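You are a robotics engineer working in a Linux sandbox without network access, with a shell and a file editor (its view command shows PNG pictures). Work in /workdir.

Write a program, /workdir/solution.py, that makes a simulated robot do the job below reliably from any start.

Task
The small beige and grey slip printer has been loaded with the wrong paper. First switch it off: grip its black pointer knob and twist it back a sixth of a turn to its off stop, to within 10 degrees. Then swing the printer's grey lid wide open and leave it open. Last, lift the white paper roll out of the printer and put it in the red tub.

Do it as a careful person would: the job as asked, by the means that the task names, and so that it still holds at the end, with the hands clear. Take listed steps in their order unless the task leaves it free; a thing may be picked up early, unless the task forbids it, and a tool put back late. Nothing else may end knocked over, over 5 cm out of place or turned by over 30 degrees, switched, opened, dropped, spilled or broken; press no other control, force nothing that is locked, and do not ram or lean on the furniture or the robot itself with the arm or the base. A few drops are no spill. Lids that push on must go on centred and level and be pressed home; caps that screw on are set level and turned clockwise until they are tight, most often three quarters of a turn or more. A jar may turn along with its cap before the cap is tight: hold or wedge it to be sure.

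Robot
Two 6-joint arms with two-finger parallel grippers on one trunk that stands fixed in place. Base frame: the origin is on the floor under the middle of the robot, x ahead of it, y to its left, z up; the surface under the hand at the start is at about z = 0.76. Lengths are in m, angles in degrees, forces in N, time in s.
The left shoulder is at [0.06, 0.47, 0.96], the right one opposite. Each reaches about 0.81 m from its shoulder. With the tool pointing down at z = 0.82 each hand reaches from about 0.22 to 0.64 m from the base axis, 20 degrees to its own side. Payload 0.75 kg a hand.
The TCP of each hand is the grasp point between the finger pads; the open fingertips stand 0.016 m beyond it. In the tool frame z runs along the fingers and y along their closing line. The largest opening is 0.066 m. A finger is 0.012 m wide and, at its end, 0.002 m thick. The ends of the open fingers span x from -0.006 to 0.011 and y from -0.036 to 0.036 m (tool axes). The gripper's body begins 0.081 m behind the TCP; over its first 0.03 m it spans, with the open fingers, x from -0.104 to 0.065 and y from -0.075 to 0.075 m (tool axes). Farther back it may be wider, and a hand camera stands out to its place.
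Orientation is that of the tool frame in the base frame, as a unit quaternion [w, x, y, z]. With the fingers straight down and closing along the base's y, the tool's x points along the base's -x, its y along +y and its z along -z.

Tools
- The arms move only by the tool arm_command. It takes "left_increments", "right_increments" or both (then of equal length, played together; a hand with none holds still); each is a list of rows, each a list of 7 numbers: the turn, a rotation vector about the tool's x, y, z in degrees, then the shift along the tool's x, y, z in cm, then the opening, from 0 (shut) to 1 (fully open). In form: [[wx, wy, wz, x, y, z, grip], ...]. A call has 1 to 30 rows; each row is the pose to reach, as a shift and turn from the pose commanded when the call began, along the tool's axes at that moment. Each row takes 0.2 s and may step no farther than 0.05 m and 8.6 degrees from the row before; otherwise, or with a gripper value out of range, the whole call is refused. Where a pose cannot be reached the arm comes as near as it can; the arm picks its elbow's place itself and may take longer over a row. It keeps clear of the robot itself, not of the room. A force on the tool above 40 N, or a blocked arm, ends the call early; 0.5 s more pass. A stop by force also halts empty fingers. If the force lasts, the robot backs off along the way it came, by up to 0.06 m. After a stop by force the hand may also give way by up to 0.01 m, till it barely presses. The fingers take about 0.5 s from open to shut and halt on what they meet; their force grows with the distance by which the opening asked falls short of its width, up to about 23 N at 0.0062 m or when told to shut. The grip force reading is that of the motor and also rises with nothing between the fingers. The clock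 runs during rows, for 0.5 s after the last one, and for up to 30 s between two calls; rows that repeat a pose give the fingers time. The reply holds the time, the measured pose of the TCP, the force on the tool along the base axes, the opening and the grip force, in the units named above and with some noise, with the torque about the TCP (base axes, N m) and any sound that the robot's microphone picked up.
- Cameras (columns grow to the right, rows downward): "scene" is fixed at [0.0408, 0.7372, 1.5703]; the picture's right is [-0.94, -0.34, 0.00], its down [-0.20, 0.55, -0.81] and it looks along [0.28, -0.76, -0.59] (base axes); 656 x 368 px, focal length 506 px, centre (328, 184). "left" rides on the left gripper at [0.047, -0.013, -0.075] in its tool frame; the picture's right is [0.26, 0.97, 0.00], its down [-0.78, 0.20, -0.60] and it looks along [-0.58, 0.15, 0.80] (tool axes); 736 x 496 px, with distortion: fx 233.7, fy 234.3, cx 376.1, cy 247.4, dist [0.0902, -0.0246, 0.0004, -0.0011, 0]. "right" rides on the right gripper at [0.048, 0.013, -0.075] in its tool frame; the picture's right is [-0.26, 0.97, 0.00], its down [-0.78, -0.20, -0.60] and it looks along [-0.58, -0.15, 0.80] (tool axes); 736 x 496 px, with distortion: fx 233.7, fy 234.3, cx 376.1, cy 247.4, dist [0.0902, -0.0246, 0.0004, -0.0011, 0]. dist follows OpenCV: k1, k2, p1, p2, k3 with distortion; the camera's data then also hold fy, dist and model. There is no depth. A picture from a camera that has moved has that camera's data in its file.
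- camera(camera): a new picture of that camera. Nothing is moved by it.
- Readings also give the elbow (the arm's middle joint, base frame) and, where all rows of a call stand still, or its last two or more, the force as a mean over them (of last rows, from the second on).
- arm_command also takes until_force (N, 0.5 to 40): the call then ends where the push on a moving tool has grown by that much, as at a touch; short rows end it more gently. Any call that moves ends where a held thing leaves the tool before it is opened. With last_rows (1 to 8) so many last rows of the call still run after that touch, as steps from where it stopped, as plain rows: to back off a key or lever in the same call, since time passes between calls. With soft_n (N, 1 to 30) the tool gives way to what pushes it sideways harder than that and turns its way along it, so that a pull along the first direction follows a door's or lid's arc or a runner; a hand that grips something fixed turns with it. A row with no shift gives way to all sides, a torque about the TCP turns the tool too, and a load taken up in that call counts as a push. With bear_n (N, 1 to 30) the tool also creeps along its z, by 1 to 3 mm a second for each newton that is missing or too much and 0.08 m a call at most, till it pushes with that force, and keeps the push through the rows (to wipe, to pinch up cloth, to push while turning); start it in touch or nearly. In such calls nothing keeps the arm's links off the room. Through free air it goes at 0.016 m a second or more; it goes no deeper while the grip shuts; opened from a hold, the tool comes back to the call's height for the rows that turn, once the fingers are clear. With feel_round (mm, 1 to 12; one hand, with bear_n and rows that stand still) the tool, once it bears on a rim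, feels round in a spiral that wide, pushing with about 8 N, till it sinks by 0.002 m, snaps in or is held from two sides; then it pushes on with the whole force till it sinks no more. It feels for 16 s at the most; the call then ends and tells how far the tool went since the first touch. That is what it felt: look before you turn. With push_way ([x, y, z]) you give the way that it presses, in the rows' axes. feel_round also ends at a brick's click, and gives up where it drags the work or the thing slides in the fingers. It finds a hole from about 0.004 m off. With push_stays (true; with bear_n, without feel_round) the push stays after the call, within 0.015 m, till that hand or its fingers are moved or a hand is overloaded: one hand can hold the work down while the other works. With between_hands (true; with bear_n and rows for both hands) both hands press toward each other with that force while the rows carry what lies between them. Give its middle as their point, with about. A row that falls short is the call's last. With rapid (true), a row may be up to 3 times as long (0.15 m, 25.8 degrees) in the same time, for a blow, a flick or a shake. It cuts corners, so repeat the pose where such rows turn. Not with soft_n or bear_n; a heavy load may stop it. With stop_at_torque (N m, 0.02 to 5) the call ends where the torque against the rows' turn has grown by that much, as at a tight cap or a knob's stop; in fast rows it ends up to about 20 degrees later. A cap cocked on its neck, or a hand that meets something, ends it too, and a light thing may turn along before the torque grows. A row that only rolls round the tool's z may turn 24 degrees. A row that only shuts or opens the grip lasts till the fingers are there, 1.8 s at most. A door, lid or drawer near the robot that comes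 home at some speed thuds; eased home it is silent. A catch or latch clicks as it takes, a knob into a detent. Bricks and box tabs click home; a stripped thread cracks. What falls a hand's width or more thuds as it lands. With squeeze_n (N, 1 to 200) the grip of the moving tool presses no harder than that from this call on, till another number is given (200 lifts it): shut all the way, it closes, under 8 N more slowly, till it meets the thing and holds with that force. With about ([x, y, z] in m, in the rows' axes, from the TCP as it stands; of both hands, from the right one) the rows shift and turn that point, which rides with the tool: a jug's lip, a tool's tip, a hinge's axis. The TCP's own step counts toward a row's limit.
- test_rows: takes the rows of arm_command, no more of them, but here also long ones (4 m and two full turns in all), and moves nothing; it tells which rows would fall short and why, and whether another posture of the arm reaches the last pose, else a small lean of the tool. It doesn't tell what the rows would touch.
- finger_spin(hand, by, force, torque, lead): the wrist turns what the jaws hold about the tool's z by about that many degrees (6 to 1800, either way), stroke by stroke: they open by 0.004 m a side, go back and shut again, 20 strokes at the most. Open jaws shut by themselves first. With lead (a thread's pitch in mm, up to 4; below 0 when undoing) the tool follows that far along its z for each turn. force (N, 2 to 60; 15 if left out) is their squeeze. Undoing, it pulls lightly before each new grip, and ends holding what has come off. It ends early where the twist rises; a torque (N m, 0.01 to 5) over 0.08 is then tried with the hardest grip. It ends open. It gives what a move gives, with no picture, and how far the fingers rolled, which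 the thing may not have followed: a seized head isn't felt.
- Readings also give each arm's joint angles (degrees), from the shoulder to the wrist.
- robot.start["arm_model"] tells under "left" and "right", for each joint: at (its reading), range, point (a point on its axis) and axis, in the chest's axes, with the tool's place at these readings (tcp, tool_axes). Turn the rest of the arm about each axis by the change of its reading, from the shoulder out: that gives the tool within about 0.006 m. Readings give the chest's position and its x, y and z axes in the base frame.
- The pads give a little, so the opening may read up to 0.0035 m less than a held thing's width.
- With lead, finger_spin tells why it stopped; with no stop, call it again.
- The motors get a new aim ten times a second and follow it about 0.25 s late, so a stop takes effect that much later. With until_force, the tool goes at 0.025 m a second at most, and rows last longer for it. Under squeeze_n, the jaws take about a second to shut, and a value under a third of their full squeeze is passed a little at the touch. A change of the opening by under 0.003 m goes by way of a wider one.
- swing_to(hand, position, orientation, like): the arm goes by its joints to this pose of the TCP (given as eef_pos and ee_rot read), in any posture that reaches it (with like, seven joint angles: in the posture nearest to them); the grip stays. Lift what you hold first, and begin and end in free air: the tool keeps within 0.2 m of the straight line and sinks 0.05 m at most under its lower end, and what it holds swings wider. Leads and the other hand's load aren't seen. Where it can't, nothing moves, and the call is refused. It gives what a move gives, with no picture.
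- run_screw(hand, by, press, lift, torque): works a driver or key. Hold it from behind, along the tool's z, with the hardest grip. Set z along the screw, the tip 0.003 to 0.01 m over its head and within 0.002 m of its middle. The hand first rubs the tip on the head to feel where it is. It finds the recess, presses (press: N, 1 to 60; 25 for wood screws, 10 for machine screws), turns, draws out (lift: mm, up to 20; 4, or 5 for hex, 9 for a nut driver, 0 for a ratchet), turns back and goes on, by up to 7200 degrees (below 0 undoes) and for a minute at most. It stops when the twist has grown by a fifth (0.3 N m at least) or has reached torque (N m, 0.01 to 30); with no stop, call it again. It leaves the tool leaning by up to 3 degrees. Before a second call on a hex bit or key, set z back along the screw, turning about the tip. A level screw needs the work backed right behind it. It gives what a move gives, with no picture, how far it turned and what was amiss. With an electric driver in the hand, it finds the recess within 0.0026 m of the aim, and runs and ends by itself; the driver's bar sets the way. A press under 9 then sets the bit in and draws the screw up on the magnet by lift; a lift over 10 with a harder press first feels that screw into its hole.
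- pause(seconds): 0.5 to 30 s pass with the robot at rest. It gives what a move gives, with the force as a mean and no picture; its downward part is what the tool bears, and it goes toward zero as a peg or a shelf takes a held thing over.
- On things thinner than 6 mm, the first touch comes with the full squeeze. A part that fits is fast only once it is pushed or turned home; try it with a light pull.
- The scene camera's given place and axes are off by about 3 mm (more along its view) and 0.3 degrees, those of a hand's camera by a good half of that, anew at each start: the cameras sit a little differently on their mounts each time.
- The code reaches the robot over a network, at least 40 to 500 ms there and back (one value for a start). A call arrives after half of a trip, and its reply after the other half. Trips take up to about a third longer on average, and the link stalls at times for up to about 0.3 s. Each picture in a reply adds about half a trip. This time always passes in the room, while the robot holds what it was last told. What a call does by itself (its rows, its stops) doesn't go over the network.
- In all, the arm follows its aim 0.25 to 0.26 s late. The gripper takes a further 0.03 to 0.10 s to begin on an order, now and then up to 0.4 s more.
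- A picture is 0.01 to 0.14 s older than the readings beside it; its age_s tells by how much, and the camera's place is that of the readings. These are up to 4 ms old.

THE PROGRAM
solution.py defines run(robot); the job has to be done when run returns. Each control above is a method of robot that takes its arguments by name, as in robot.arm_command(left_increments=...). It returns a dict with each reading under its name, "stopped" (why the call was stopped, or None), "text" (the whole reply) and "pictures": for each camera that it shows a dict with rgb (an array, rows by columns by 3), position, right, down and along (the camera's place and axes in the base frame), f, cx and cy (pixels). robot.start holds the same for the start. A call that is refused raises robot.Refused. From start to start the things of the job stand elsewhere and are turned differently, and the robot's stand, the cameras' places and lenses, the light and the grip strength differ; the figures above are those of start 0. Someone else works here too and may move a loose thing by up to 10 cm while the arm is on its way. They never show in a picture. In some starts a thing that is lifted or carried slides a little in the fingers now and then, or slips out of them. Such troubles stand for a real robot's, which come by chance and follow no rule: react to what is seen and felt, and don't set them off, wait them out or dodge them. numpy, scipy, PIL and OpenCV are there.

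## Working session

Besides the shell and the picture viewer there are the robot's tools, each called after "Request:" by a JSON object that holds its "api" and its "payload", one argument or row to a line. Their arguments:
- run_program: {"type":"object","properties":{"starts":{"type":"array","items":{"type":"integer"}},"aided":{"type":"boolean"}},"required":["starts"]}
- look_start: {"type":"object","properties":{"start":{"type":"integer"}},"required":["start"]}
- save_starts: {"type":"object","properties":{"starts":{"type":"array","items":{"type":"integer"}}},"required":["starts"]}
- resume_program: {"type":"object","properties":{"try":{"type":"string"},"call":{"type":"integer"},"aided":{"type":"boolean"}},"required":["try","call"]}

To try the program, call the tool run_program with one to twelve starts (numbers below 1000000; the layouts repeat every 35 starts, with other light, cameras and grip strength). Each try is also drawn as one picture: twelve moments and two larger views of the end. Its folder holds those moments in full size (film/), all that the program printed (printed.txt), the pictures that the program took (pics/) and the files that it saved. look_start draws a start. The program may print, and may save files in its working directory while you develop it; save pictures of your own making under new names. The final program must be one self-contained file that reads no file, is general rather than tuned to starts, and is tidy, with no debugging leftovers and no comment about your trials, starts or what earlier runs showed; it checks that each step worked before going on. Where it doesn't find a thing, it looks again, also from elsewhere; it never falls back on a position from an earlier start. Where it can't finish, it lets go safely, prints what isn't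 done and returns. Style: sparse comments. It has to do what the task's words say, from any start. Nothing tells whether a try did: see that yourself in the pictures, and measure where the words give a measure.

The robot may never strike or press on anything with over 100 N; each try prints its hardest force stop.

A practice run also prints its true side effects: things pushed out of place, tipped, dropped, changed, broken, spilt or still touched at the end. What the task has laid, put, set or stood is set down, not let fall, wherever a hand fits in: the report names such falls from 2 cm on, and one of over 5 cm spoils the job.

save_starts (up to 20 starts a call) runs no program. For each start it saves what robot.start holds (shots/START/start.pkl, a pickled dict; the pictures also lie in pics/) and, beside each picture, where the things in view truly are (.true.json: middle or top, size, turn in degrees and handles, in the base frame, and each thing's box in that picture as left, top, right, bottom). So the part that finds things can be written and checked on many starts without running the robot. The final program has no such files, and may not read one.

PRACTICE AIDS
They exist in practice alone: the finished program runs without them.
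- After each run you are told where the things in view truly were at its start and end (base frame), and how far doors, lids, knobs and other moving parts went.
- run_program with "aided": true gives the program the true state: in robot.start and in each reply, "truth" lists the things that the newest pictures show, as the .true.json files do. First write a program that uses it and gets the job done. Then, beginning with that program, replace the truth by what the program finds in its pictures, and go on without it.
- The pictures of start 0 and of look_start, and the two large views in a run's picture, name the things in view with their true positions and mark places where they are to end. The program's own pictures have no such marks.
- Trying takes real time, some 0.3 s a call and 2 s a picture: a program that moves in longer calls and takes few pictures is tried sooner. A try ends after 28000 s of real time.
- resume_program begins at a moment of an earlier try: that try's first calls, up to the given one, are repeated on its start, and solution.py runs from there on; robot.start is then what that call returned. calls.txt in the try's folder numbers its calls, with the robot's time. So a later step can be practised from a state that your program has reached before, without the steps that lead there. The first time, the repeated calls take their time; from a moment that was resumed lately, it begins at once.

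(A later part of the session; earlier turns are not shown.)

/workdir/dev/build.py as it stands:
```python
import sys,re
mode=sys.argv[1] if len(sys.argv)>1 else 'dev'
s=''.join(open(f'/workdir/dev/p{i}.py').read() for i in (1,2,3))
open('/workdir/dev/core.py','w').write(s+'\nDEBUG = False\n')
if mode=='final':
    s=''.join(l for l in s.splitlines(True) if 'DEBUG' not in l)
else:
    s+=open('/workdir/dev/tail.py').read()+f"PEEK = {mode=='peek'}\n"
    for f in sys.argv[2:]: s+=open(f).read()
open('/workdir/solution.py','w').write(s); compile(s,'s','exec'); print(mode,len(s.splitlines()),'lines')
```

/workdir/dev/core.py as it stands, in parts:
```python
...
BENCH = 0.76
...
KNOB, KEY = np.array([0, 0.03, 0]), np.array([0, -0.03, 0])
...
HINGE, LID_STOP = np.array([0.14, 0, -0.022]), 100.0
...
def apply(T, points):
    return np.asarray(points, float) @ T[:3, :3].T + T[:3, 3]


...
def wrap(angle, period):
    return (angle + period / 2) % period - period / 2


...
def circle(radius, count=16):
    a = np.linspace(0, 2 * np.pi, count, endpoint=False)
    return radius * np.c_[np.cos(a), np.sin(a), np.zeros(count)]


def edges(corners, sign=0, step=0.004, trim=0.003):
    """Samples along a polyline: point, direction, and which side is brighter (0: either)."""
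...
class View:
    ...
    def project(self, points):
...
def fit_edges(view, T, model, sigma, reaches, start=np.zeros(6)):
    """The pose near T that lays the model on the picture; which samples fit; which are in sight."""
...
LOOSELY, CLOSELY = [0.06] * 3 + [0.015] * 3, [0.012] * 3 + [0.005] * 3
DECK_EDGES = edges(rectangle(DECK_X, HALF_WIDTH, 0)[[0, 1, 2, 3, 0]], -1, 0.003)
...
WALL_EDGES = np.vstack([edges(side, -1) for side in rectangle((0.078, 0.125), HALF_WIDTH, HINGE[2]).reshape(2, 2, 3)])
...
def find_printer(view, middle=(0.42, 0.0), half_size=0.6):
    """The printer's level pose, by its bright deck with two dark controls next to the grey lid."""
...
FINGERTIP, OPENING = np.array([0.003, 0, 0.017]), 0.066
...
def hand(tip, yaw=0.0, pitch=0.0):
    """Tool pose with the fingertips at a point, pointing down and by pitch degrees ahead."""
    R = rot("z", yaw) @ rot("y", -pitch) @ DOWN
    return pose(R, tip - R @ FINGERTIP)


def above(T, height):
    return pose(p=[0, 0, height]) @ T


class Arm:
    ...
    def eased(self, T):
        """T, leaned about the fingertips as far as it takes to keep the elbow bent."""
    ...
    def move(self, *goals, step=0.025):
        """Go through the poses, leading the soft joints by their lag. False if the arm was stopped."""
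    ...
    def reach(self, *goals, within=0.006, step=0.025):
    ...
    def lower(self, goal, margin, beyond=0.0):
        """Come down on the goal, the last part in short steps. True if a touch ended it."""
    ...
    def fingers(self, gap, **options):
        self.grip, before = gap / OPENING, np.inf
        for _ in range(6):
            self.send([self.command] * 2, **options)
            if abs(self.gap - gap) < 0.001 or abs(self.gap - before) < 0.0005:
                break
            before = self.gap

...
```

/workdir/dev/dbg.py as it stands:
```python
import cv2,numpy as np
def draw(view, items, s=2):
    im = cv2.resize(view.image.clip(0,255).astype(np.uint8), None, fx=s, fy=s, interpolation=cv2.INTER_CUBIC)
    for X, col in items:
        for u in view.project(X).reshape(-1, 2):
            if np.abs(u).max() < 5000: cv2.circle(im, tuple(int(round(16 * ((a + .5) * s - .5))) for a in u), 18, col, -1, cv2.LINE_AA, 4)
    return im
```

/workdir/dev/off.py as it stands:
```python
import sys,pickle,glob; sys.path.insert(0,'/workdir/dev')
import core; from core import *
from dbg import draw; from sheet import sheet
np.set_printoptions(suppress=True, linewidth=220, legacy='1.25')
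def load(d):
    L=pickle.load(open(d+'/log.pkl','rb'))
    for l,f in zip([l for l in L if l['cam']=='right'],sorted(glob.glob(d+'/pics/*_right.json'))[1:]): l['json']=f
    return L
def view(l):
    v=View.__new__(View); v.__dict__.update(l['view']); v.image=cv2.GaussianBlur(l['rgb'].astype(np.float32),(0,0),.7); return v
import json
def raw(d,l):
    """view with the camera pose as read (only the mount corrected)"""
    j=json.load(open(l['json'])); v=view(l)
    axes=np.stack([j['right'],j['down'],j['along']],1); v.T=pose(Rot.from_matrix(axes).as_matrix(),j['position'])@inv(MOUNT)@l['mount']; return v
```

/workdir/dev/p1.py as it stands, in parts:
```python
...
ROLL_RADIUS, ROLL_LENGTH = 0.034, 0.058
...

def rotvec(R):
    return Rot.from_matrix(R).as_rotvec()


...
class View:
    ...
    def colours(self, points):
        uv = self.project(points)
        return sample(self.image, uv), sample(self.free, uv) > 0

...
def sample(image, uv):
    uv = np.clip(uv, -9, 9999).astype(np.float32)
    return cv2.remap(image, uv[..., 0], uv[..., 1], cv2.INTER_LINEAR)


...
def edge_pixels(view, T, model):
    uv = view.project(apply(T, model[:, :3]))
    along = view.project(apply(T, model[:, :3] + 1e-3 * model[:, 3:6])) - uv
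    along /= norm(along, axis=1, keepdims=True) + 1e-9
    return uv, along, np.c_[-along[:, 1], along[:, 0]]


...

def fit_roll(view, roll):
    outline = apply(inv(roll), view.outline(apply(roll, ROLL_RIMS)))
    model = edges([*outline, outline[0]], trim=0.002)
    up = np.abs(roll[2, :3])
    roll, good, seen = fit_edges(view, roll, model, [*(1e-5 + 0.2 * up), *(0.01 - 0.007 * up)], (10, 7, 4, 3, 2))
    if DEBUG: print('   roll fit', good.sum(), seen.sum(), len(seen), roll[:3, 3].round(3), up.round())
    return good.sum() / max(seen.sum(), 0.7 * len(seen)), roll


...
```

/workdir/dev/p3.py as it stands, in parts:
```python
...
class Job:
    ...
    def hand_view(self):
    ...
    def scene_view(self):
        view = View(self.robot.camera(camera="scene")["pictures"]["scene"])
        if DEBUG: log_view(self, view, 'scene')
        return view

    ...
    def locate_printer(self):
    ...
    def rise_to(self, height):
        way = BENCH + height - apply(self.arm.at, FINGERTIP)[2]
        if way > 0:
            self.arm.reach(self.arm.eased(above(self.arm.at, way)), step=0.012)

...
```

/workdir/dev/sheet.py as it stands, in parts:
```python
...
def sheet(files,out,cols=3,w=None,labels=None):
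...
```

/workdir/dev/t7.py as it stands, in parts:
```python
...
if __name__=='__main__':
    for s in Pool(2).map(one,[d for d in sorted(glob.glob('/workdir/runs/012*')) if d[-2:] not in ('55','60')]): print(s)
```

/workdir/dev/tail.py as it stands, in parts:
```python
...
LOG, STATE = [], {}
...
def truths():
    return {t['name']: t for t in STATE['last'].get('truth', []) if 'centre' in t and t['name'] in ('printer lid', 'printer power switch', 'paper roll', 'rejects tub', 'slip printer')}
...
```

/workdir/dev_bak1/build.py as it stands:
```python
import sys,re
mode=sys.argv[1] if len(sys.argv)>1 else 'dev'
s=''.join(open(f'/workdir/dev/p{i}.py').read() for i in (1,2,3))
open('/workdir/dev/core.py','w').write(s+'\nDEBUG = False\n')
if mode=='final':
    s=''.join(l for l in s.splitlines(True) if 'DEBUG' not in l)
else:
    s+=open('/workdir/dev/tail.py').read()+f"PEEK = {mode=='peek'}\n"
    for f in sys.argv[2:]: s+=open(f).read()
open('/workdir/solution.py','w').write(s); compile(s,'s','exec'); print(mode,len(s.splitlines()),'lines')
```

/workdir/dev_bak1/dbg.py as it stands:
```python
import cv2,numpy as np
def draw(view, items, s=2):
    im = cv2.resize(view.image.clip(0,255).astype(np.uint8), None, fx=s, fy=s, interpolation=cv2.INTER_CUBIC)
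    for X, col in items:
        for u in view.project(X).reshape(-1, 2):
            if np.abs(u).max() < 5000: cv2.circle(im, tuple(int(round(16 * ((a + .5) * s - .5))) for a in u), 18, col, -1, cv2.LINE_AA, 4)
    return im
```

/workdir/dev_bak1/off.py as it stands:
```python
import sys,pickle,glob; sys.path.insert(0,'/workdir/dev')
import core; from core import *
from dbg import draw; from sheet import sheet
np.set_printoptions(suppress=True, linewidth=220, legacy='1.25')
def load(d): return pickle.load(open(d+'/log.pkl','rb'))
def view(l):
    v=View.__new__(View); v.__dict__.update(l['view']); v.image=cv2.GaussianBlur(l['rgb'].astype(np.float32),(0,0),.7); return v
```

View /workdir/dev/v.png

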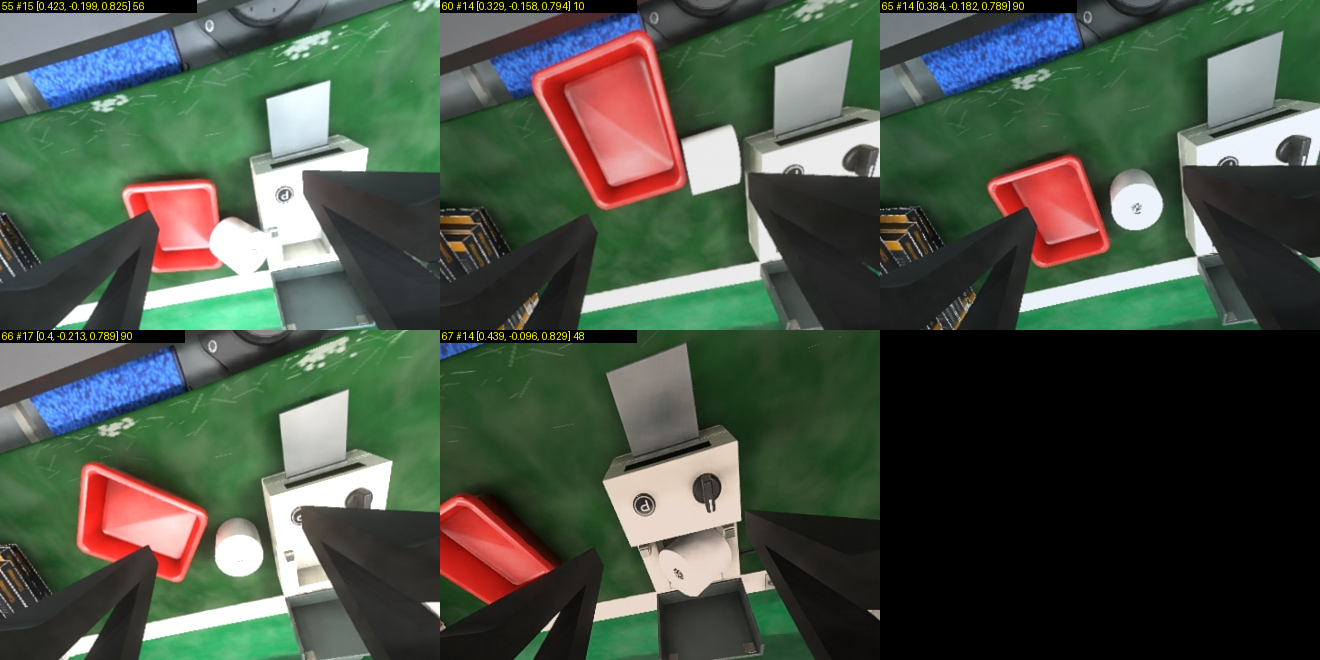

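```bash
cd /workdir; for s in 55 60 63 65 66 67; do echo $s $(grep -m1 -A3 INJ runs/014_start$s/trace.txt | cut -c1-40 | tr '\n' ' ') $(grep -m1 -A3 pause runs/014_start$s/calls.txt| tr '\n' ' '); done; grep -m3 -B2 -A1 "^STOP" runs/014_start60/trace.txt | cut -c1-170
python - <<'E'
import pickle
for i in (0,1,101):
    s=pickle.load(open(f'/workdir/shots/{i}/start.pkl','rb')); m=s['arm_model']['right']; print(m['range'] if i==0 else '', m['point'][1], s['chest position'])
E
cat > dev/x_probe.py <<'E'

def _run(robot):
    print('INJ', list(robot.start))
E
python dev/build.py dev dev/x_probe.py
```

```text
55 INJ 4 10 [0.423, -0.199, 0.825] mv 61 t 78.1 rows 9 at [ 0.398 -0.24 Trouble: what the fingers held slipped o mv 63 t 80.9 rows 4 at [ 0.398 -0.24 59 76.8 s pause 60 78.1 s arm_command 61 78.2 s camera 62 79.4 s arm_command
60 INJ 6 12 [0.329, -0.158, 0.794] mv 60 t 90.4 rows 11 at [ 0.307 -0.1 Trouble: what the fingers held slipped o mv 62 t 94.0 rows 4 at [ 0.306 -0.2 58 88.9 s pause 59 90.4 s arm_command 60 90.6 s camera 61 92.4 s arm_command
63 INJ 3 9 [0.436, -0.245, 0.828] mv 57 t 77.6 rows 8 at [ 0.419 -0.26 Trouble: what the fingers held slipped o mv 59 t 81.3 rows 4 at [ 0.42 -0.25 55 76.2 s pause 56 77.6 s arm_command 57 77.6 s camera 58 79.7 s arm_command
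65 INJ 8 12 [0.384, -0.182, 0.789] mv 58 t 94.0 rows 11 at [ 0.366 -0.2 Trouble: what the fingers held slipped o mv 60 t 97.8 rows 4 at [ 0.367 -0.27 56 92.4 s pause 57 94.0 s arm_command 58 94.4 s camera 59 96.0 s arm_command
66 INJ 4 11 [0.4, -0.213, 0.789] mv 57 t 92.9 rows 10 at [ 0.372 -0.2 Trouble: what the fingers held slipped o mv 59 t 96.5 rows 4 at [ 0.371 -0.23 55 91.3 s pause 56 92.9 s arm_command 57 93.2 s camera 58 94.7 s arm_command
67 INJ 1 12 [0.439, -0.096, 0.829] mv 59 t 78.8 rows 11 at [ 0.411 -0.1 Trouble: what the fingers held slipped o mv 61 t 81.7 rows 4 at [ 0.412 -0.16 57 77.4 s pause 58 78.8 s arm_command 59 78.8 s camera 60 80.1 s arm_command
   outline 1.05 [0.63  0.314 0.794] -72 [1.5 1.5 0. ]
   roll fit 57 92 92 [0.629 0.315 0.794] [0. 1. 0.]
STOP 81 ['right hand out of reach, approached as far as the arm can: row 4 (row 4: the arm is stretched; short by 0.016 m and 1.0 degrees)'] [-12.2, -15.8, -2.0] 0.0659
    mv 81 t 117.2 rows 18 at [0.415 0.02  0.935] err [ -13.3    0.7   -0.9 -183.6 -300.   -31.1] F [-12.2, -15.8, -2.0] elb 17.0 gap 0.0659 0.1
--
   outline 1.05 [0.63  0.316 0.794] -182 [0. 0. 0.]
   roll fit 56 92 92 [0.629 0.315 0.794] [0. 1. 0.]
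STOP 96 ['right hand out of reach, approached as far as the arm can: row 4 (row 4: the arm is stretched; short by 0.015 m and 1.0 degrees)'] [-7.7, -11.6, -0.4] 0.0659
    mv 96 t 135.8 rows 18 at [0.421 0.015 0.939] err [ -13.4    1.    -1.1 -178.  -304.7  -27.4] F [-7.7, -11.6, -0.4] elb 14.8 gap 0.0659 0.1
--
   outline 1.05 [0.63  0.314 0.794] -72 [1.5 1.5 0. ]
   roll fit 56 92 92 [0.629 0.315 0.794] [0. 1. 0.]
STOP 118 ['right hand out of reach, approached as far as the arm can: row 4 (row 4: the arm is stretched; short by 0.014 m and 0.0 degrees)'] [-8.6, -11.0, 0.4] 0.0659
    mv 118 t 164.3 rows 18 at [0.418 0.018 0.933] err [ -13.6    1.1   -0.9 -180.3 -302.   -33.4] F [-8.6, -11.0, 0.4] elb 15.2 gap 0.0659 0.1
[[-175.0, 175.0], [-104.0, 70.0], [0.0, 0.0], [2.0, 178.0], [-175.0, 175.0], [-105.0, 126.0], [-175.0, 175.0]] [0.06, -0.47, 0.0] [0.0001, 0.0001, 0.96]
 [0.06, -0.47, 0.0] [-0.0001, -0.0001, 0.96]
 [0.06, -0.47, 0.0] [-0.0, -0.0, 0.9601]
dev 860 lines
```

```bash
cd /workdir; python - <<'E'
import pickle
s=pickle.load(open('/workdir/shots/0/start.pkl','rb'))
open('/workdir/dev/x_model.py','w').write('\nARM_MODEL = '+repr(s['arm_model'])+'''
_run0 = run
def run(robot):
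    robot.start.setdefault('arm_model', ARM_MODEL)
    _run0(robot)
''')
E
cat > dev/x_probe.py <<'E'

def _run(robot):
    job = Job(robot); arm = job.arm
    arm.fingers(OPENING); job.rise_to(0.2); job.scene_view()
    job.locate_printer()
    t = truths(); off = job.printer[:3, 3] - (np.array(t['printer lid']['pivot']) - HINGE)
    c = np.array(t['paper roll']['centre']) + off
    for dx, dy in ((-0.03, 0.07), (-0.03, 0), (-0.03, -0.07), (-0.08, 0), (0.02, 0)):
        arm.reach(arm.eased(hand([c[0] + dx, c[1] + dy, BENCH + 0.19]))); v = job.hand_view(); LOG[-1]['tag'] = 'near'; LOG[-1]['c'] = c
    for y in (-0.02, -0.38, -0.2):
        arm.reach(arm.eased(hand([0.27, y, BENCH + 0.25]))); job.hand_view(); LOG[-1]['tag'] = 'far'; LOG[-1]['c'] = c
    if c[2] > 0.8: return
    def where(tag):
        job.hand_view(); LOG[-1]['tag'] = tag; r = truths().get('paper roll')
        print('INJ', tag, arm.gap, STATE['reading']['right_finger_force'], r and ((1000 * (np.array(r['centre']) + off - apply(arm.at, FINGERTIP))).round(), r.get('tilt')))
    if c[2] < 0.791:
        goal = arm.eased(hand(c + [0.019, 0, 0.012]))
    else:
        goal = arm.eased(hand(c + [0, 0, 0.011], wrap(t['paper roll']['yaw'], 180)))
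    arm.reach(above(goal, 0.1)); arm.reach(above(goal, 0.035), within=0.0015); where('pre')
    arm.lower(goal, 0.021); where('down')
    arm.fingers(0, squeeze_n=200); where('grip')
    arm.move(above(goal, 0.015)); where('lift')
    robot.pause(seconds=10); where('10s')
E
python dev/build.py dev dev/x_probe.py dev/x_model.py
```

```text
dev 887 lines
```

Request:
{"api": "resume_program", "payload": {
  "try": "014_start65",
  "call": 59,
  "aided": true
}}

```text
start 65: the program ran to its end; ended at 161 s after 45 calls; force stops 0; side effects: paper roll is still touched; picture: runs/015_start65/film.png
truly, at the start (base frame, m): printer power switch middle [0.35, -0.02, 0.851], turned to 60.0 degrees (shut 0.0, open 60.0); printer lid middle [0.446, -0.05, 0.845], turned to -0.0 degrees (shut 0.0, open 100.0); paper roll middle [0.43, -0.05, 0.806], turned -90.0 degrees; rejects tub top [0.375, -0.298, 0.763], turned 91.0 degrees; print key middle [0.35, -0.08, 0.844], slid to -0.0 (shut 0.0, open 0.002); slip printer middle [0.373, -0.05, 0.803], turned -90.0 degrees; slip printer plug middle [0.543, 0.135, 0.845], turned -90.0 degrees; rejects tub middle [0.375, -0.298, 0.785], turned 91.0 degrees; slip printer cord middle [0.509, 0.08, 0.772]; barcode reader plug middle [0.543, 0.235, 0.845], turned -90.0 degrees; dust flap middle [0.485, -0.518, 0.955], turned to 89.3 degrees (shut 0.0, open 150.0); battery carton middle [0.377, -0.572, 0.954], turned -90.0 degrees; battery carton middle [0.39, -0.575, 0.934], turned -88.0 degrees; box of warranty cards middle [0.66, 0.0, 1.32], turned -84.0 degrees
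truly, at the end (base frame, m): printer power switch middle [0.349, -0.021, 0.851], turned to 0.0 degrees (shut 0.0, open 60.0); printer lid middle [0.521, -0.05, 0.86], turned to 100.0 degrees (shut 0.0, open 100.0); paper roll middle [0.385, -0.183, 0.805], turned 114.0 degrees; rejects tub top [0.375, -0.298, 0.763], turned 91.0 degrees; print key middle [0.35, -0.081, 0.844], slid to -0.0 (shut 0.0, open 0.002); rejects tub middle [0.375, -0.298, 0.785], turned 91.0 degrees; slip printer middle [0.372, -0.051, 0.803], turned -90.0 degrees; slip printer cord middle [0.508, 0.08, 0.772]; slip printer plug middle [0.543, 0.135, 0.845], turned -90.0 degrees; dust flap middle [0.485, -0.518, 0.955], turned to 89.3 degrees (shut 0.0, open 150.0); battery carton middle [0.411, -0.561, 0.811], turned -105.0 degrees; battery carton middle [0.414, -0.563, 0.831], turned -106.0 degrees; battery carton middle [0.4, -0.566, 0.791], turned -104.0 degrees; battery carton middle [0.387, -0.57, 0.852], turned -105.0 degrees; battery carton middle [0.409, -0.57, 0.77], turned -100.0 degrees; battery carton middle [0.377, -0.572, 0.954], turned -90.0 degrees
truly, parts that move: printer power switch turns from 0 (shut) to 60 (open) degrees: 60 at the start, -0 to 60 on the way, 0 at the end; printer lid turns from 0 (shut) to 100 (open) degrees: -0 at the start, -0 to 100 on the way, 100 at the end; print key slides from 0 (shut) to 2 (open) mm: -0 at the start, -0 to -0 on the way, -0 at the end; dust flap turns from 0 (shut) to 150 (open) degrees: 89.3 at the start, 89.3 to 89.3 on the way, 89.3 at the end; carton lid turns from 0 (shut) to 175 (open) degrees: 81.9 at the start, 81.9 to 81.9 on the way, 81.9 at the end; dust flap turns from 0 (shut) to 150 (open) degrees: 89.3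 at the start, 89.3 to 89.3 on the way, 89.3 at the end; dust flap turns from 0 (shut) to 150 (open) degrees: 77 at the start, 77 to 77 on the way, 77 at the end; dust flap turns from 0 (shut) to 150 (open) degrees: 83.3 at the start, 83.3 to 83.3 on the way, 83.3 at the end
INJ pre 0.0655 0.1 (array([-19.,  -0., -48.]), 90); INJ down 0.0655 0.0 (array([-18.,   0., -12.]), 90); INJ grip 0.0643 27.0 (array([-18.,   0., -11.]), 90); INJ lift 0.0643 26.8 (array([-17.,  -0., -10.]), 91); INJ 10s 0.0643 26.3 (array([-15.,   1.,  -7.]), 90)
```

Request:
{"api": "resume_program", "payload": {
  "try": "014_start60",
  "call": 61,
  "aided": true
}}

```text
start 60: the program ran to its end; ended at 150 s after 42 calls; force stops 0; side effects: paper roll is still touched; paper roll was dropped, not set down; paper roll was let fall 8 cm into its place; picture: runs/016_start60/film.png
truly, at the start (base frame, m): printer power switch middle [0.35, -0.02, 0.851], turned to 60.0 degrees (shut 0.0, open 60.0); printer lid middle [0.446, -0.05, 0.845], turned to -0.0 degrees (shut 0.0, open 100.0); paper roll middle [0.43, -0.05, 0.806], turned -90.0 degrees; rejects tub top [0.273, -0.255, 0.763], turned 92.0 degrees; print key middle [0.35, -0.08, 0.844], slid to -0.0 (shut 0.0, open 0.002); slip printer middle [0.373, -0.05, 0.803], turned -90.0 degrees; slip printer plug middle [0.543, 0.135, 0.845], turned -90.0 degrees; rejects tub middle [0.273, -0.255, 0.785], turned 92.0 degrees; slip printer cord middle [0.509, 0.08, 0.772]; barcode reader plug middle [0.543, 0.235, 0.845], turned -90.0 degrees; battery carton middle [0.377, -0.572, 0.954], turned -90.0 degrees; battery carton middle [0.39, -0.575, 0.934], turned -88.0 degrees
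truly, at the end (base frame, m): printer power switch middle [0.35, -0.021, 0.851], turned to 0.0 degrees (shut 0.0, open 60.0); printer lid middle [0.521, -0.05, 0.86], turned to 100.0 degrees (shut 0.0, open 100.0); paper roll middle [0.326, -0.158, 0.807], turned -91.0 degrees; rejects tub top [0.273, -0.256, 0.763], turned 92.0 degrees; print key middle [0.35, -0.081, 0.844], slid to -0.0 (shut 0.0, open 0.002); rejects tub middle [0.273, -0.256, 0.785], turned 92.0 degrees; slip printer middle [0.372, -0.05, 0.803], turned -90.0 degrees; slip printer cord middle [0.508, 0.08, 0.772]; slip printer plug middle [0.543, 0.135, 0.845], turned -90.0 degrees; battery carton middle [0.411, -0.561, 0.811], turned -105.0 degrees; battery carton middle [0.414, -0.563, 0.831], turned -106.0 degrees; battery carton middle [0.4, -0.566, 0.791], turned -104.0 degrees; battery carton middle [0.387, -0.57, 0.852], turned -105.0 degrees; battery carton middle [0.392, -0.575, 0.872], turned -101.0 degrees; battery carton middle [0.409, -0.57, 0.77], turned -100.0 degrees; dust flap middle [0.506, -0.546, 0.853], turned to 88.7 degrees (shut 0.0, open 150.0)
truly, parts that move: printer power switch turns from 0 (shut) to 60 (open) degrees: 60 at the start, -0 to 60 on the way, 0 at the end; printer lid turns from 0 (shut) to 100 (open) degrees: -0 at the start, -0 to 100 on the way, 100 at the end; print key slides from 0 (shut) to 2 (open) mm: -0 at the start, -0 to -0 on the way, -0 at the end; dust flap turns from 0 (shut) to 150 (open) degrees: 81 at the start, 81 to 81 on the way, 81 at the end; dust flap turns from 0 (shut) to 150 (open) degrees: 83.3 at the start, 83.3 to 83.3 on the way, 83.3 at the end; dust flap turns from 0 (shut) to 150 (open) degrees: 77 at the start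, 77 to 77 on the way, 77 at the end; dust flap turns from 0 (shut) to 150 (open) degrees: 77 at the start, 77 to 88.7 on the way, 88.7 at the end; dust flap turns from 0 (shut) to 150 (open) degrees: 79.2 at the start, 79.2 to 79.2 on the way, 79.2 at the end
INJ pre 0.0657 0.0 (array([ -1.,  -0., -46.]), 10); INJ down 0.0657 0.0 (array([  0.,   0., -11.]), 9); INJ grip 0.0639 26.4 (array([ -0.,   0., -11.]), 9); INJ lift 0.0639 26.3 (array([  0.,   0., -11.]), 8); INJ 10s 0.0639 26.1 (array([ 1.,  3., -7.]), 9)
```

Request:
{"api": "resume_program", "payload": {
  "try": "014_start55",
  "call": 62,
  "aided": true
}}

```text
start 55: the program ran to its end; ended at 112 s after 37 calls; force stops 0; side effects: paper roll was dropped, not set down; paper roll was let fall 6 cm into its place; picture: runs/017_start55/film.png
truly, at the start (base frame, m): printer power switch middle [0.35, -0.07, 0.851], turned to 60.0 degrees (shut 0.0, open 60.0); printer lid middle [0.446, -0.1, 0.845], turned to -0.0 degrees (shut 0.0, open 100.0); paper roll middle [0.43, -0.1, 0.806], turned -90.0 degrees; rejects tub top [0.391, -0.286, 0.763], turned 81.0 degrees; print key middle [0.35, -0.13, 0.844], slid to -0.0 (shut 0.0, open 0.002); slip printer middle [0.372, -0.1, 0.803], turned -90.0 degrees; slip printer plug middle [0.543, 0.085, 0.845], turned -90.0 degrees; rejects tub middle [0.391, -0.286, 0.785], turned 81.0 degrees; barcode reader plug middle [0.543, 0.185, 0.845], turned -90.0 degrees; slip printer cord middle [0.509, 0.03, 0.772]; barcode reader cord middle [0.504, 0.266, 0.773]
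truly, at the end (base frame, m): printer power switch middle [0.351, -0.071, 0.851], turned to 0.0 degrees (shut 0.0, open 60.0); printer lid middle [0.522, -0.102, 0.86], turned to 100.0 degrees (shut 0.0, open 100.0); paper roll middle [0.423, -0.199, 0.825], turned -99.0 degrees; rejects tub top [0.391, -0.286, 0.763], turned 81.0 degrees; print key middle [0.35, -0.131, 0.844], slid to -0.0 (shut 0.0, open 0.002); slip printer middle [0.373, -0.101, 0.803], turned -90.0 degrees; rejects tub middle [0.391, -0.286, 0.785], turned 81.0 degrees; slip printer cord middle [0.509, 0.029, 0.772]; slip printer plug middle [0.543, 0.085, 0.845], turned -90.0 degrees; barcode reader plug middle [0.543, 0.185, 0.845], turned -90.0 degrees
truly, parts that move: printer power switch turns from 0 (shut) to 60 (open) degrees: 60 at the start, -0 to 60 on the way, 0 at the end; printer lid turns from 0 (shut) to 100 (open) degrees: -0 at the start, -0 to 100 on the way, 100 at the end; print key slides from 0 (shut) to 2 (open) mm: -0 at the start, -0 to -0 on the way, -0 at the end; dust flap turns from 0 (shut) to 150 (open) degrees: 77 at the start, 77 to 77 on the way, 77 at the end; tuck tongue turns from -20 (shut) to 90 (open) degrees: 75.4 at the start, 75.4 to 78.8 on the way, 78.8 at the end
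Traceback (most recent call last):
  File "solution.py", line 851, in run
    with contextlib.redirect_stdout(b): _run(Spy(robot))
                                        ~~~~^^^^^^^^^^^^
  File "solution.py", line 862, in _run
    job.locate_printer()
    ~~~~~~~~~~~~~~~~~~^^
  File "solution.py", line 569, in locate_printer
    for self.printer in self.search(find_printer, "printer"):
                        ~~~~~~~~~~~^^^^^^^^^^^^^^^^^^^^^^^^^
  File "solution.py", line 543, in search
    raise Trouble(f"the {name} is not to be seen")
<run_path>.Trouble: the printer is not to be seen
```

Request:
{"api": "resume_program", "payload": {
  "try": "014_start63",
  "call": 58,
  "aided": true
}}

```text
start 63: the program ran to its end; ended at 105 s after 23 calls; force stops 0; side effects: paper roll was dropped, not set down; paper roll was let fall 6 cm into its place; picture: runs/018_start63/film.png
truly, at the start (base frame, m): printer power switch middle [0.35, -0.12, 0.851], turned to 60.0 degrees (shut 0.0, open 60.0); printer lid middle [0.446, -0.15, 0.845], turned to -0.0 degrees (shut 0.0, open 100.0); paper roll middle [0.43, -0.15, 0.806], turned -90.0 degrees; rejects tub top [0.414, -0.333, 0.763], turned 90.0 degrees; print key middle [0.35, -0.18, 0.844], slid to -0.0 (shut 0.0, open 0.002); slip printer plug middle [0.543, 0.035, 0.845], turned -90.0 degrees; slip printer middle [0.373, -0.15, 0.803], turned -90.0 degrees; barcode reader plug middle [0.543, 0.135, 0.845], turned -90.0 degrees; rejects tub middle [0.414, -0.333, 0.785], turned 90.0 degrees; battery carton middle [0.377, -0.672, 0.954], turned -90.0 degrees; slip printer cord middle [0.509, -0.02, 0.772]; battery carton middle [0.39, -0.675, 0.934], turned -88.0 degrees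; battery carton middle [0.385, -0.691, 0.913], turned -90.0 degrees; battery carton middle [0.388, -0.679, 0.893], turned -97.0 degrees; barcode reader cord middle [0.504, 0.216, 0.773]; battery carton middle [0.392, -0.675, 0.872], turned -101.0 degrees
truly, at the end (base frame, m): printer power switch middle [0.35, -0.12, 0.851], turned to 0.0 degrees (shut 0.0, open 60.0); printer lid middle [0.521, -0.15, 0.86], turned to 100.0 degrees (shut 0.0, open 100.0); paper roll middle [0.436, -0.245, 0.828], turned -90.0 degrees; rejects tub top [0.414, -0.334, 0.763], turned 90.0 degrees; print key middle [0.35, -0.18, 0.844], slid to -0.0 (shut 0.0, open 0.002); slip printer middle [0.373, -0.15, 0.803], turned -90.0 degrees; rejects tub middle [0.414, -0.334, 0.785], turned 90.0 degrees; slip printer cord middle [0.509, -0.02, 0.772]; slip printer plug middle [0.543, 0.035, 0.845], turned -90.0 degrees
truly, parts that move: printer power switch turns from 0 (shut) to 60 (open) degrees: 60 at the start, -0 to 60 on the way, 0 at the end; printer lid turns from 0 (shut) to 100 (open) degrees: -0 at the start, -0 to 100 on the way, 100 at the end; print key slides from 0 (shut) to 2 (open) mm: -0 at the start, -0 to -0 on the way, -0 at the end; tuck tongue turns from -20 (shut) to 90 (open) degrees: 78.8 at the start, 75.4 to 78.8 on the way, 75.4 at the end; dust flap turns from 0 (shut) to 150 (open) degrees: 77 at the start, 77 to 77 on the way, 77 at the end; dust flap turns from 0 (shut) to 150 (open) degrees: 81 at the start, 81 to 81 on the way, 81 at the end; carton lid turns from 0 (shut) to 175 (open) degrees: 84.3 at the start, 81.9 to 84.3 on the way, 81.9 at the end; dust flap turns from 0 (shut) to 150 (open) degrees: 81.4 at the start, 81.4 to 81.4 on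 the way, 81.4 at the end
```

Request:
{"api": "resume_program", "payload": {
  "try": "014_start67",
  "call": 60,
  "aided": true
}}

```text
start 67: the program ran to its end; ended at 108 s after 26 calls; force stops 0; side effects: paper roll was dropped, not set down; paper roll was let fall 6 cm into its place; picture: runs/019_start67/film.png
truly, at the start (base frame, m): printer power switch middle [0.35, -0.07, 0.851], turned to 60.0 degrees (shut 0.0, open 60.0); printer lid middle [0.446, -0.1, 0.845], turned to -0.0 degrees (shut 0.0, open 100.0); paper roll middle [0.43, -0.1, 0.806], turned -90.0 degrees; rejects tub top [0.393, -0.36, 0.763], turned -77.0 degrees; print key middle [0.35, -0.13, 0.844], slid to -0.0 (shut 0.0, open 0.002); slip printer middle [0.373, -0.1, 0.803], turned -90.0 degrees; rejects tub middle [0.393, -0.36, 0.785], turned -77.0 degrees; slip printer plug middle [0.543, 0.085, 0.845], turned -90.0 degrees; barcode reader plug middle [0.543, 0.185, 0.845], turned -90.0 degrees; slip printer cord middle [0.509, 0.03, 0.772]; battery carton middle [0.377, -0.622, 0.954], turned -90.0 degrees; battery carton middle [0.39, -0.625, 0.934], turned -88.0 degrees; carton lid middle [0.486, -0.621, 0.946], turned to 81.9 degrees (shut 0.0, open 175.0); tuck tongue middle [0.501, -0.621, 0.95], turned to 75.4 degrees (shut -20.0, open 90.0); battery carton middle [0.388, -0.629, 0.893], turned -97.0 degrees; box of warranty cards middle [0.66, -0.05, 1.32], turned -84.0 degrees
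truly, at the end (base frame, m): printer power switch middle [0.35, -0.071, 0.851], turned to 0.0 degrees (shut 0.0, open 60.0); printer lid middle [0.521, -0.1, 0.86], turned to 100.0 degrees (shut 0.0, open 100.0); paper roll middle [0.439, -0.096, 0.829], turned -90.0 degrees; rejects tub top [0.393, -0.36, 0.763], turned -77.0 degrees; print key middle [0.35, -0.131, 0.844], slid to -0.0 (shut 0.0, open 0.002); slip printer middle [0.372, -0.101, 0.803], turned -90.0 degrees; rejects tub middle [0.393, -0.36, 0.785], turned -77.0 degrees; slip printer cord middle [0.508, 0.03, 0.772]; slip printer plug middle [0.543, 0.085, 0.845], turned -90.0 degrees; battery carton middle [0.377, -0.622, 0.954], turned -90.0 degrees; dust flap middle [0.496, -0.57, 0.935], turned to 77.0 degrees (shut 0.0, open 150.0); battery carton middle [0.39, -0.625, 0.934], turned -88.0 degrees
truly, parts that move: printer power switch turns from 0 (shut) to 60 (open) degrees: 60 at the start, -0 to 60 on the way, 0 at the end; printer lid turns from 0 (shut) to 100 (open) degrees: -0 at the start, -0 to 100 on the way, 100 at the end; print key slides from 0 (shut) to 2 (open) mm: -0 at the start, -0 to -0 on the way, -0 at the end; carton lid turns from 0 (shut) to 175 (open) degrees: 81.9 at the start, 81.9 to 81.9 on the way, 81.9 at the end; tuck tongue turns from -20 (shut) to 90 (open) degrees: 75.4 at the start, 75.4 to 75.4 on the way, 75.4 at the end; dust flap turns from 0 (shut) to 150 (open) degrees: 83.3 at the start, 83.3 to 83.3 on the way, 83.3 at the end; dust flap turns from 0 (shut) to 150 (open) degrees: 79.2 at the start, 79.2 to 79.2 on the way, 79.2 at the end; dust flap turns from 0 (shut) to 150 (open) degrees: 89.3 at the start, 89.3 to 89.3 on the way, 89.3 at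 the end
```

```bash
cd /workdir/dev; cat > t6.py <<'E'
from off import *
ims=[]
for d in sorted(glob.glob('/workdir/runs/01[789]*')):
    for l in load(d):
        if l['tag']=='near':
            u=view(l).project(l['c']).astype(int); im=np.pad(l['rgb'],((100,100),(100,100),(0,0))); ims.append(im[u[1]+25:u[1]+175,u[0]+25:u[0]+175])
sheet(ims,'v.png',5,290)
E
python t6.py
```

```text
(no output)
```

View /workdir/dev/v.png

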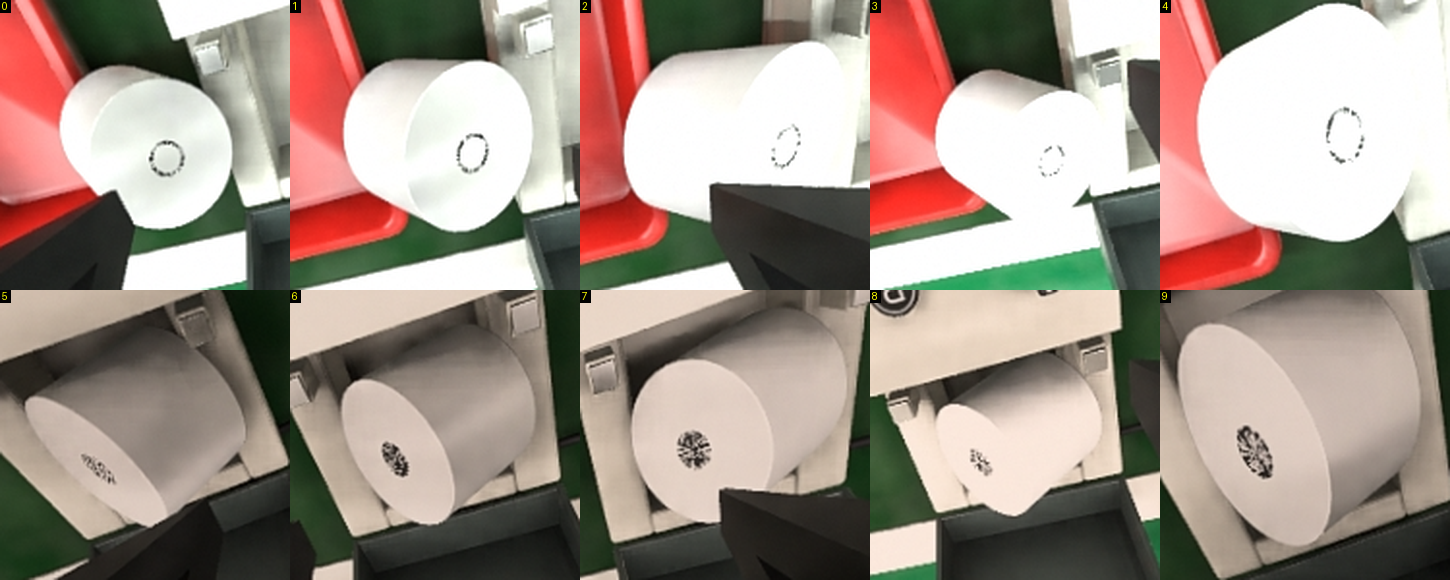

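```bash
cd /workdir/dev; grep -E "REG|printer |PIC" ../runs/017_start55/trace.txt | cut -c1-90 | head -14; cat > t6.py <<'E'
from off import *
L=load('/workdir/runs/017_start55'); l=[l for l in L if l['cam']=='right'][0]; v=view(l); P=l['printer']
A=find_printer(v,P[:2,3],.25); model=np.vstack([DECK_EDGES,WALL_EDGES])
T,good,seen=fit_edges(v,A if A is not None else P,model,LOOSELY,(12,8,5,3,2))
ims=[draw(v,[(apply(T,model[good,:3]),(0,0,255)),(apply(T,model[~good,:3]),(255,0,0))],3)[150:900,750:1550]]
L=load('/workdir/runs/014_start55')
for k in (8,10):
    l=L[k]; v=view(l); T,good,seen=fit_edges(v,l['printer'],model,CLOSELY,(5,3,2))
    ims.append(draw(v,[(apply(T,model[good,:3]),(0,0,255)),(apply(T,model[~good,:3]),(255,0,0))],2)[0:750,350:1150])
sheet(ims,'v.png',3,500)
E
python t6.py; grep -E "REG|ROLL" ../runs/014_start55/trace.txt | cut -c1-20 | head -24 | tr '\n' ' '
```

```text
  PIC 0 scene call 3 {'itch': 0.0, ' lid': 100.0, 'roll': [0.423, -0.199, 0.825], ' tub': 
  PIC 1 scene call 4 {'itch': 0.0, ' lid': 100.0, 'roll': [0.423, -0.199, 0.825], ' tub': 
   printer 0.81 0 0.92 True
  PIC 2 right call 6 {'itch': 0.0, ' lid': 100.0, 'roll': [0.423, -0.199, 0.825], 'nter': 
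   printer 0.57 0 0.52 False
   printer 0.56 8 0.52 False
   printer 0.54 16 0.52 False
  REG 10 0.47 150 [  1.1   0.1   1.1  17.5   4.6 -48.7] tip [-47.3  -2.7 184.9]
  PIC 3 right call 8 {'itch': 0.0, ' lid': 100.0, 'roll': [0.423, -0.199, 0.825], 'nter': 
   printer 0.57 0 0.55 False
   printer 0.55 8 0.53 False
   printer 0.54 16 0.53 False
  REG 10 0.48 150 [  0.5   0.3   0.9  17.1   4.2 -48.8] tip [-48.3  -2.1 179.7]
  PIC 4 right call 10 {'itch': 0.0, ' lid': 100.0, 'roll': [0.423, -0.199, 0.825], 'nter':
  REG 2 0.95 132 [-1   REG 2 0.96 137 [ 0   REG 10 0.9 146 [ 0   REG 10 0.84 135 [    REG 2 0.97 128 [ 0   REG 2 0.99 86 [-0.   REG 2 0.97 132 [-0   REG 2 0.99 114 [-0 ROLL 1.0 [ 80.   -0.   REG 10 0.91 63 [-0 ROLL 0.61 [ 79.8   0   REG 10 0.86 65 [ 0 ROLL 0.79 [ 79.7   0   REG 10 0.71 150 [-   REG 10 0.8 150 [-0   REG 10 0.84 111 [- ROLL 0.39 [ 80.   -3   REG 10 0.77 150 [-   REG 10 0.85 112 [  ROLL 0.32 [ 80.   -3   REG 10 0.82 150 [-   REG 10 0.83 114 [  ROLL 0.46 [ 80.   -3   REG 10 0.67 150 [- 
```

View /workdir/dev/v.png

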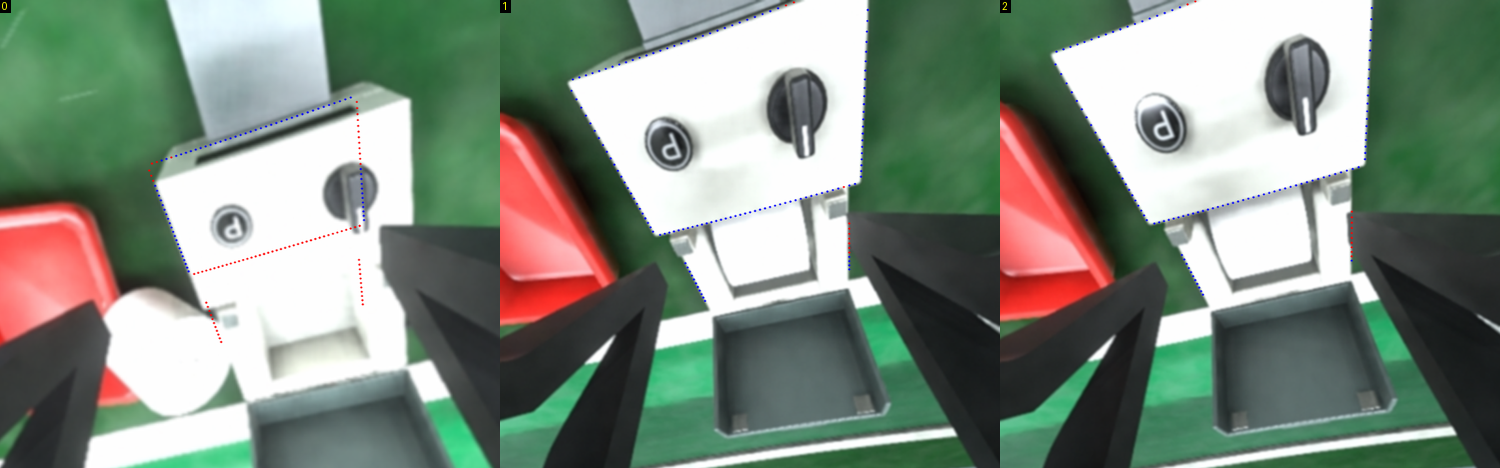

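```bash
cd /workdir/dev; cat > t6.py <<'E'
from off import *
res=[]
for d in sorted(glob.glob('/workdir/runs/012*'))[:6]+['/workdir/runs/014_start55']:
    L=[l for l in load(d) if l['cam']=='right']
    for l in L[1:7]:
        v=view(l); P=l['printer']; best=[]
        for z in (.002,.003,.004,.005,.006):
            for r in (.007,.0075,.008,.0085,.009,.0095):
                c=circle(r,12)+KEY+[0,0,z]; m=edges([*c,c[0]],1,trim=.001)
                T,g,s=fit_edges(v,P,m,[1e-6]*6,(2,)); best.append(g.mean())
        res.append(best)
print(np.mean(res,0).reshape(5,6).round(2)); print(np.min(res,0).reshape(5,6).round(2))
E
python t6.py
```

```text
[[0.19 0.33 0.42 0.44 0.4  0.23]
 [0.12 0.31 0.7  0.69 0.34 0.05]
 [0.05 0.39 0.78 0.85 0.09 0.01]
 [0.18 0.39 0.69 0.55 0.3  0.06]
 [0.31 0.42 0.37 0.4  0.36 0.33]]
[[0.   0.   0.08 0.08 0.04 0.  ]
 [0.   0.   0.04 0.08 0.08 0.  ]
 [0.   0.   0.12 0.33 0.   0.  ]
 [0.   0.   0.38 0.29 0.17 0.  ]
 [0.   0.12 0.12 0.08 0.   0.  ]]
```

```bash
cd /workdir/dev; python - <<'E'
s=open('p1.py').read()
a=s.index("def fit_roll(view, roll):")
s=s[:a]+'''def roll_lines(eye, centres, axes):
    """For many rolls at once, the end points of short pieces of the rims and sides in sight."""
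    along = ((eye - centres) * axes).sum(1, keepdims=True)
    across = eye - centres - along * axes
    frames = np.stack([unit(across), np.cross(axes, unit(across)), axes * np.sign(along)], 1)
    side = np.arccos(np.minimum(ROLL_RADIUS / norm(across, axis=1, keepdims=True), 1))
    near = np.where(np.abs(along) > ROLL_LENGTH / 2, np.pi, side)
    lines = []
    for angle, height in ((near * np.linspace(-1, 1, 25), 1), (side * np.linspace(-1, 1, 13), -1),
                          (side, np.linspace(-1, 1, 7)), (-side, np.linspace(-1, 1, 7))):
        line = np.broadcast_arrays(ROLL_RADIUS * np.cos(angle), ROLL_RADIUS * np.sin(angle), height * ROLL_LENGTH / 2)
        lines.append(centres[:, None] + np.stack(line, -1) @ frames)
    return np.hstack([line[:, :-1] for line in lines]), np.hstack([line[:, 1:] for line in lines])


def paleness(rgb):
    low, high = rgb.min(-1), rgb.max(-1) + 1
    return np.clip(low / 60 - 1, 0, 1) * np.clip(8 * low / high - 5.5, 0, 1)


def roll_likeness(view, centres, axes, slack):
    a, b = map(view.project, roll_lines(view.T[:3, 3], centres, axes))
    uv, middle, length = (a + b) / 2, view.project(centres)[:, None], norm(b - a, axis=2)
    way = unit(b - a) * max(1.5, slack * view.focal[0] / norm(centres.mean(0) - view.T[:3, 3]))
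    across, along = (norm(sample(view.image, uv + d) - sample(view.image, uv - d), axis=2)
                     for d in (way[..., ::-1] * [-1, 1], way))
    edge = (across - along).clip(0) / (across + 25)
    pale = paleness(sample(view.image, middle + (0.92 - slack / ROLL_RADIUS) * (uv - middle)))
    score = np.where(sample(view.free, uv) > 0, edge + pale - 1, 0.3)
    return (score * length).sum(1) / length.sum(1)


def find_roll(views, middle, half_size):
    """How well the best guess fits, and its pose with y along the axis: a random search, ever finer."""
    rng = np.random.default_rng(0)
    centres = middle + half_size * rng.uniform(-1, 1, (30000, 3))
    centres = centres[centres[:, 2] > BENCH + ROLL_LENGTH / 2 - 0.01]
    core = np.vstack([np.eye(3), -np.eye(3)]) * 0.024
    looks = [view.colours(centres[:, None] + core) for view in views]
    scores = sum(np.where(free, paleness(rgb), 0.8).mean(1) for rgb, free in looks)
    centres = centres[np.argsort(-scores + rng.uniform(0, 0.1, len(scores)))[:5000]]
    axes = unit(rng.normal(size=centres.shape))
    for slack, count in zip(np.geomspace(0.006, 0.0005, 16), np.geomspace(600, 40, 16).astype(int)):
        scores = np.mean([roll_likeness(view, centres, axes, slack) for view in views], 0)
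        best = np.repeat(np.argsort(-scores)[:count], 6)
        jitter = slack * rng.normal(size=(2, len(best), 3)) * (np.arange(len(best)) % 6 > 0)[:, None]
        centres, axes = centres[best] + 0.6 * jitter[0], unit(axes[best] + jitter[1] / ROLL_RADIUS)
    return scores.max(), centres[0], axes[0]
'''
s=s.replace('''def rotvec(R):''','''def unit(v):
    return v / (norm(v, axis=-1, keepdims=True) + 1e-12)


def rotvec(R):''')
s=s.replace('''    along = view.project(apply(T, model[:, :3] + 1e-3 * model[:, 3:6])) - uv
    along /= norm(along, axis=1, keepdims=True) + 1e-9
''','''    along = unit(view.project(apply(T, model[:, :3] + 1e-3 * model[:, 3:6])) - uv)
''')
open('p1.py','w').write(s)
E
python build.py dev; cat > t10.py <<'E'
from off import *
import time
ims=[]
for d in sorted(glob.glob('/workdir/runs/01[5689]*')):
    L=load(d); near=[l for l in L if l['tag']=='near']; far=[l for l in L if l['tag']=='far']; c=near[0]['c']
    for name,ls in (('3near',near[:3]),('2near',[near[0],near[2]]),('1near',near[1:2]),('far',far)):
        vs=[view(l) for l in ls]; t=time.time()
        s,cc,ax=find_roll(vs,np.array([c[0]+.03,c[1]-.04,BENCH+.07]),np.array([.14,.16,.05]))
        print(d[-11:],name,round(s,2),(1000*(cc-c)).round(),'yaw',round(wrap(np.degrees(np.arctan2(ax[1],ax[0])),180)),'elev',round(np.degrees(np.arcsin(abs(ax[2])))),near[1]['truth']['paper roll']['yaw'],near[1]['truth']['paper roll']['tilt'],round(time.time()-t,1),[roll_likeness(v,cc[None],ax[None],0).round(2)[0] for v in vs])
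E
python t10.py
```

```text
dev 889 lines
015_start65 3near 0.75 [-1.  1.  5.] yaw 6 elev 89 -46.0 90 1.3 [0.66, 0.84, 0.71]
015_start65 2near 0.7 [-1.  1.  6.] yaw 17 elev 89 -46.0 90 1.1 [0.67, 0.72]
015_start65 1near 0.86 [11. -3.  2.] yaw -19 elev 64 -46.0 90 0.7 [0.86]
015_start65 far 0.55 [-2.  2.  6.] yaw -30 elev 88 -46.0 90 1.7 [0.45, 0.41, 0.78]
016_start60 3near 0.53 [20. 82. 49.] yaw 1 elev 18 -90.0 10 1.3 [0.54, 0.57, 0.48]
016_start60 2near 0.63 [-1.  1.  2.] yaw 90 elev 3 -90.0 10 1.2 [0.58, 0.63]
016_start60 1near 0.86 [-0.  0.  1.] yaw -89 elev 1 -90.0 10 0.4 [0.86]
016_start60 far 0.53 [-1.  1.  3.] yaw -90 elev 1 -90.0 10 1.3 [0.54, 0.21, 0.83]
018_start63 3near 0.62 [-2. -0.  0.] yaw -89 elev 57 -90.0 57 1.3 [0.66, 0.7, 0.49]
018_start63 2near 0.58 [-2. -0. -1.] yaw 90 elev 59 -90.0 57 0.8 [0.65, 0.51]
018_start63 1near 0.72 [-1. -1. -3.] yaw 89 elev 57 -90.0 57 0.4 [0.72]
018_start63 far 0.49 [-94.  86.  29.] yaw 1 elev 21 -90.0 57 1.3 [0.54, 0.44, 0.48]
019_start67 3near 0.42 [-81.  22.   7.] yaw 1 elev 7 -90.0 48 1.8 [0.39, 0.42, 0.44]
019_start67 2near 0.45 [-83. -19.  19.] yaw 2 elev 8 -90.0 48 0.9 [0.49, 0.4]
019_start67 1near 0.52 [ 14. -37. -27.] yaw -89 elev 18 -90.0 48 0.4 [0.52]
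019_start67 far 0.39 [ 18.  26. -21.] yaw 89 elev 2 -90.0 48 1.3 [0.57, 0.32, 0.26]
```

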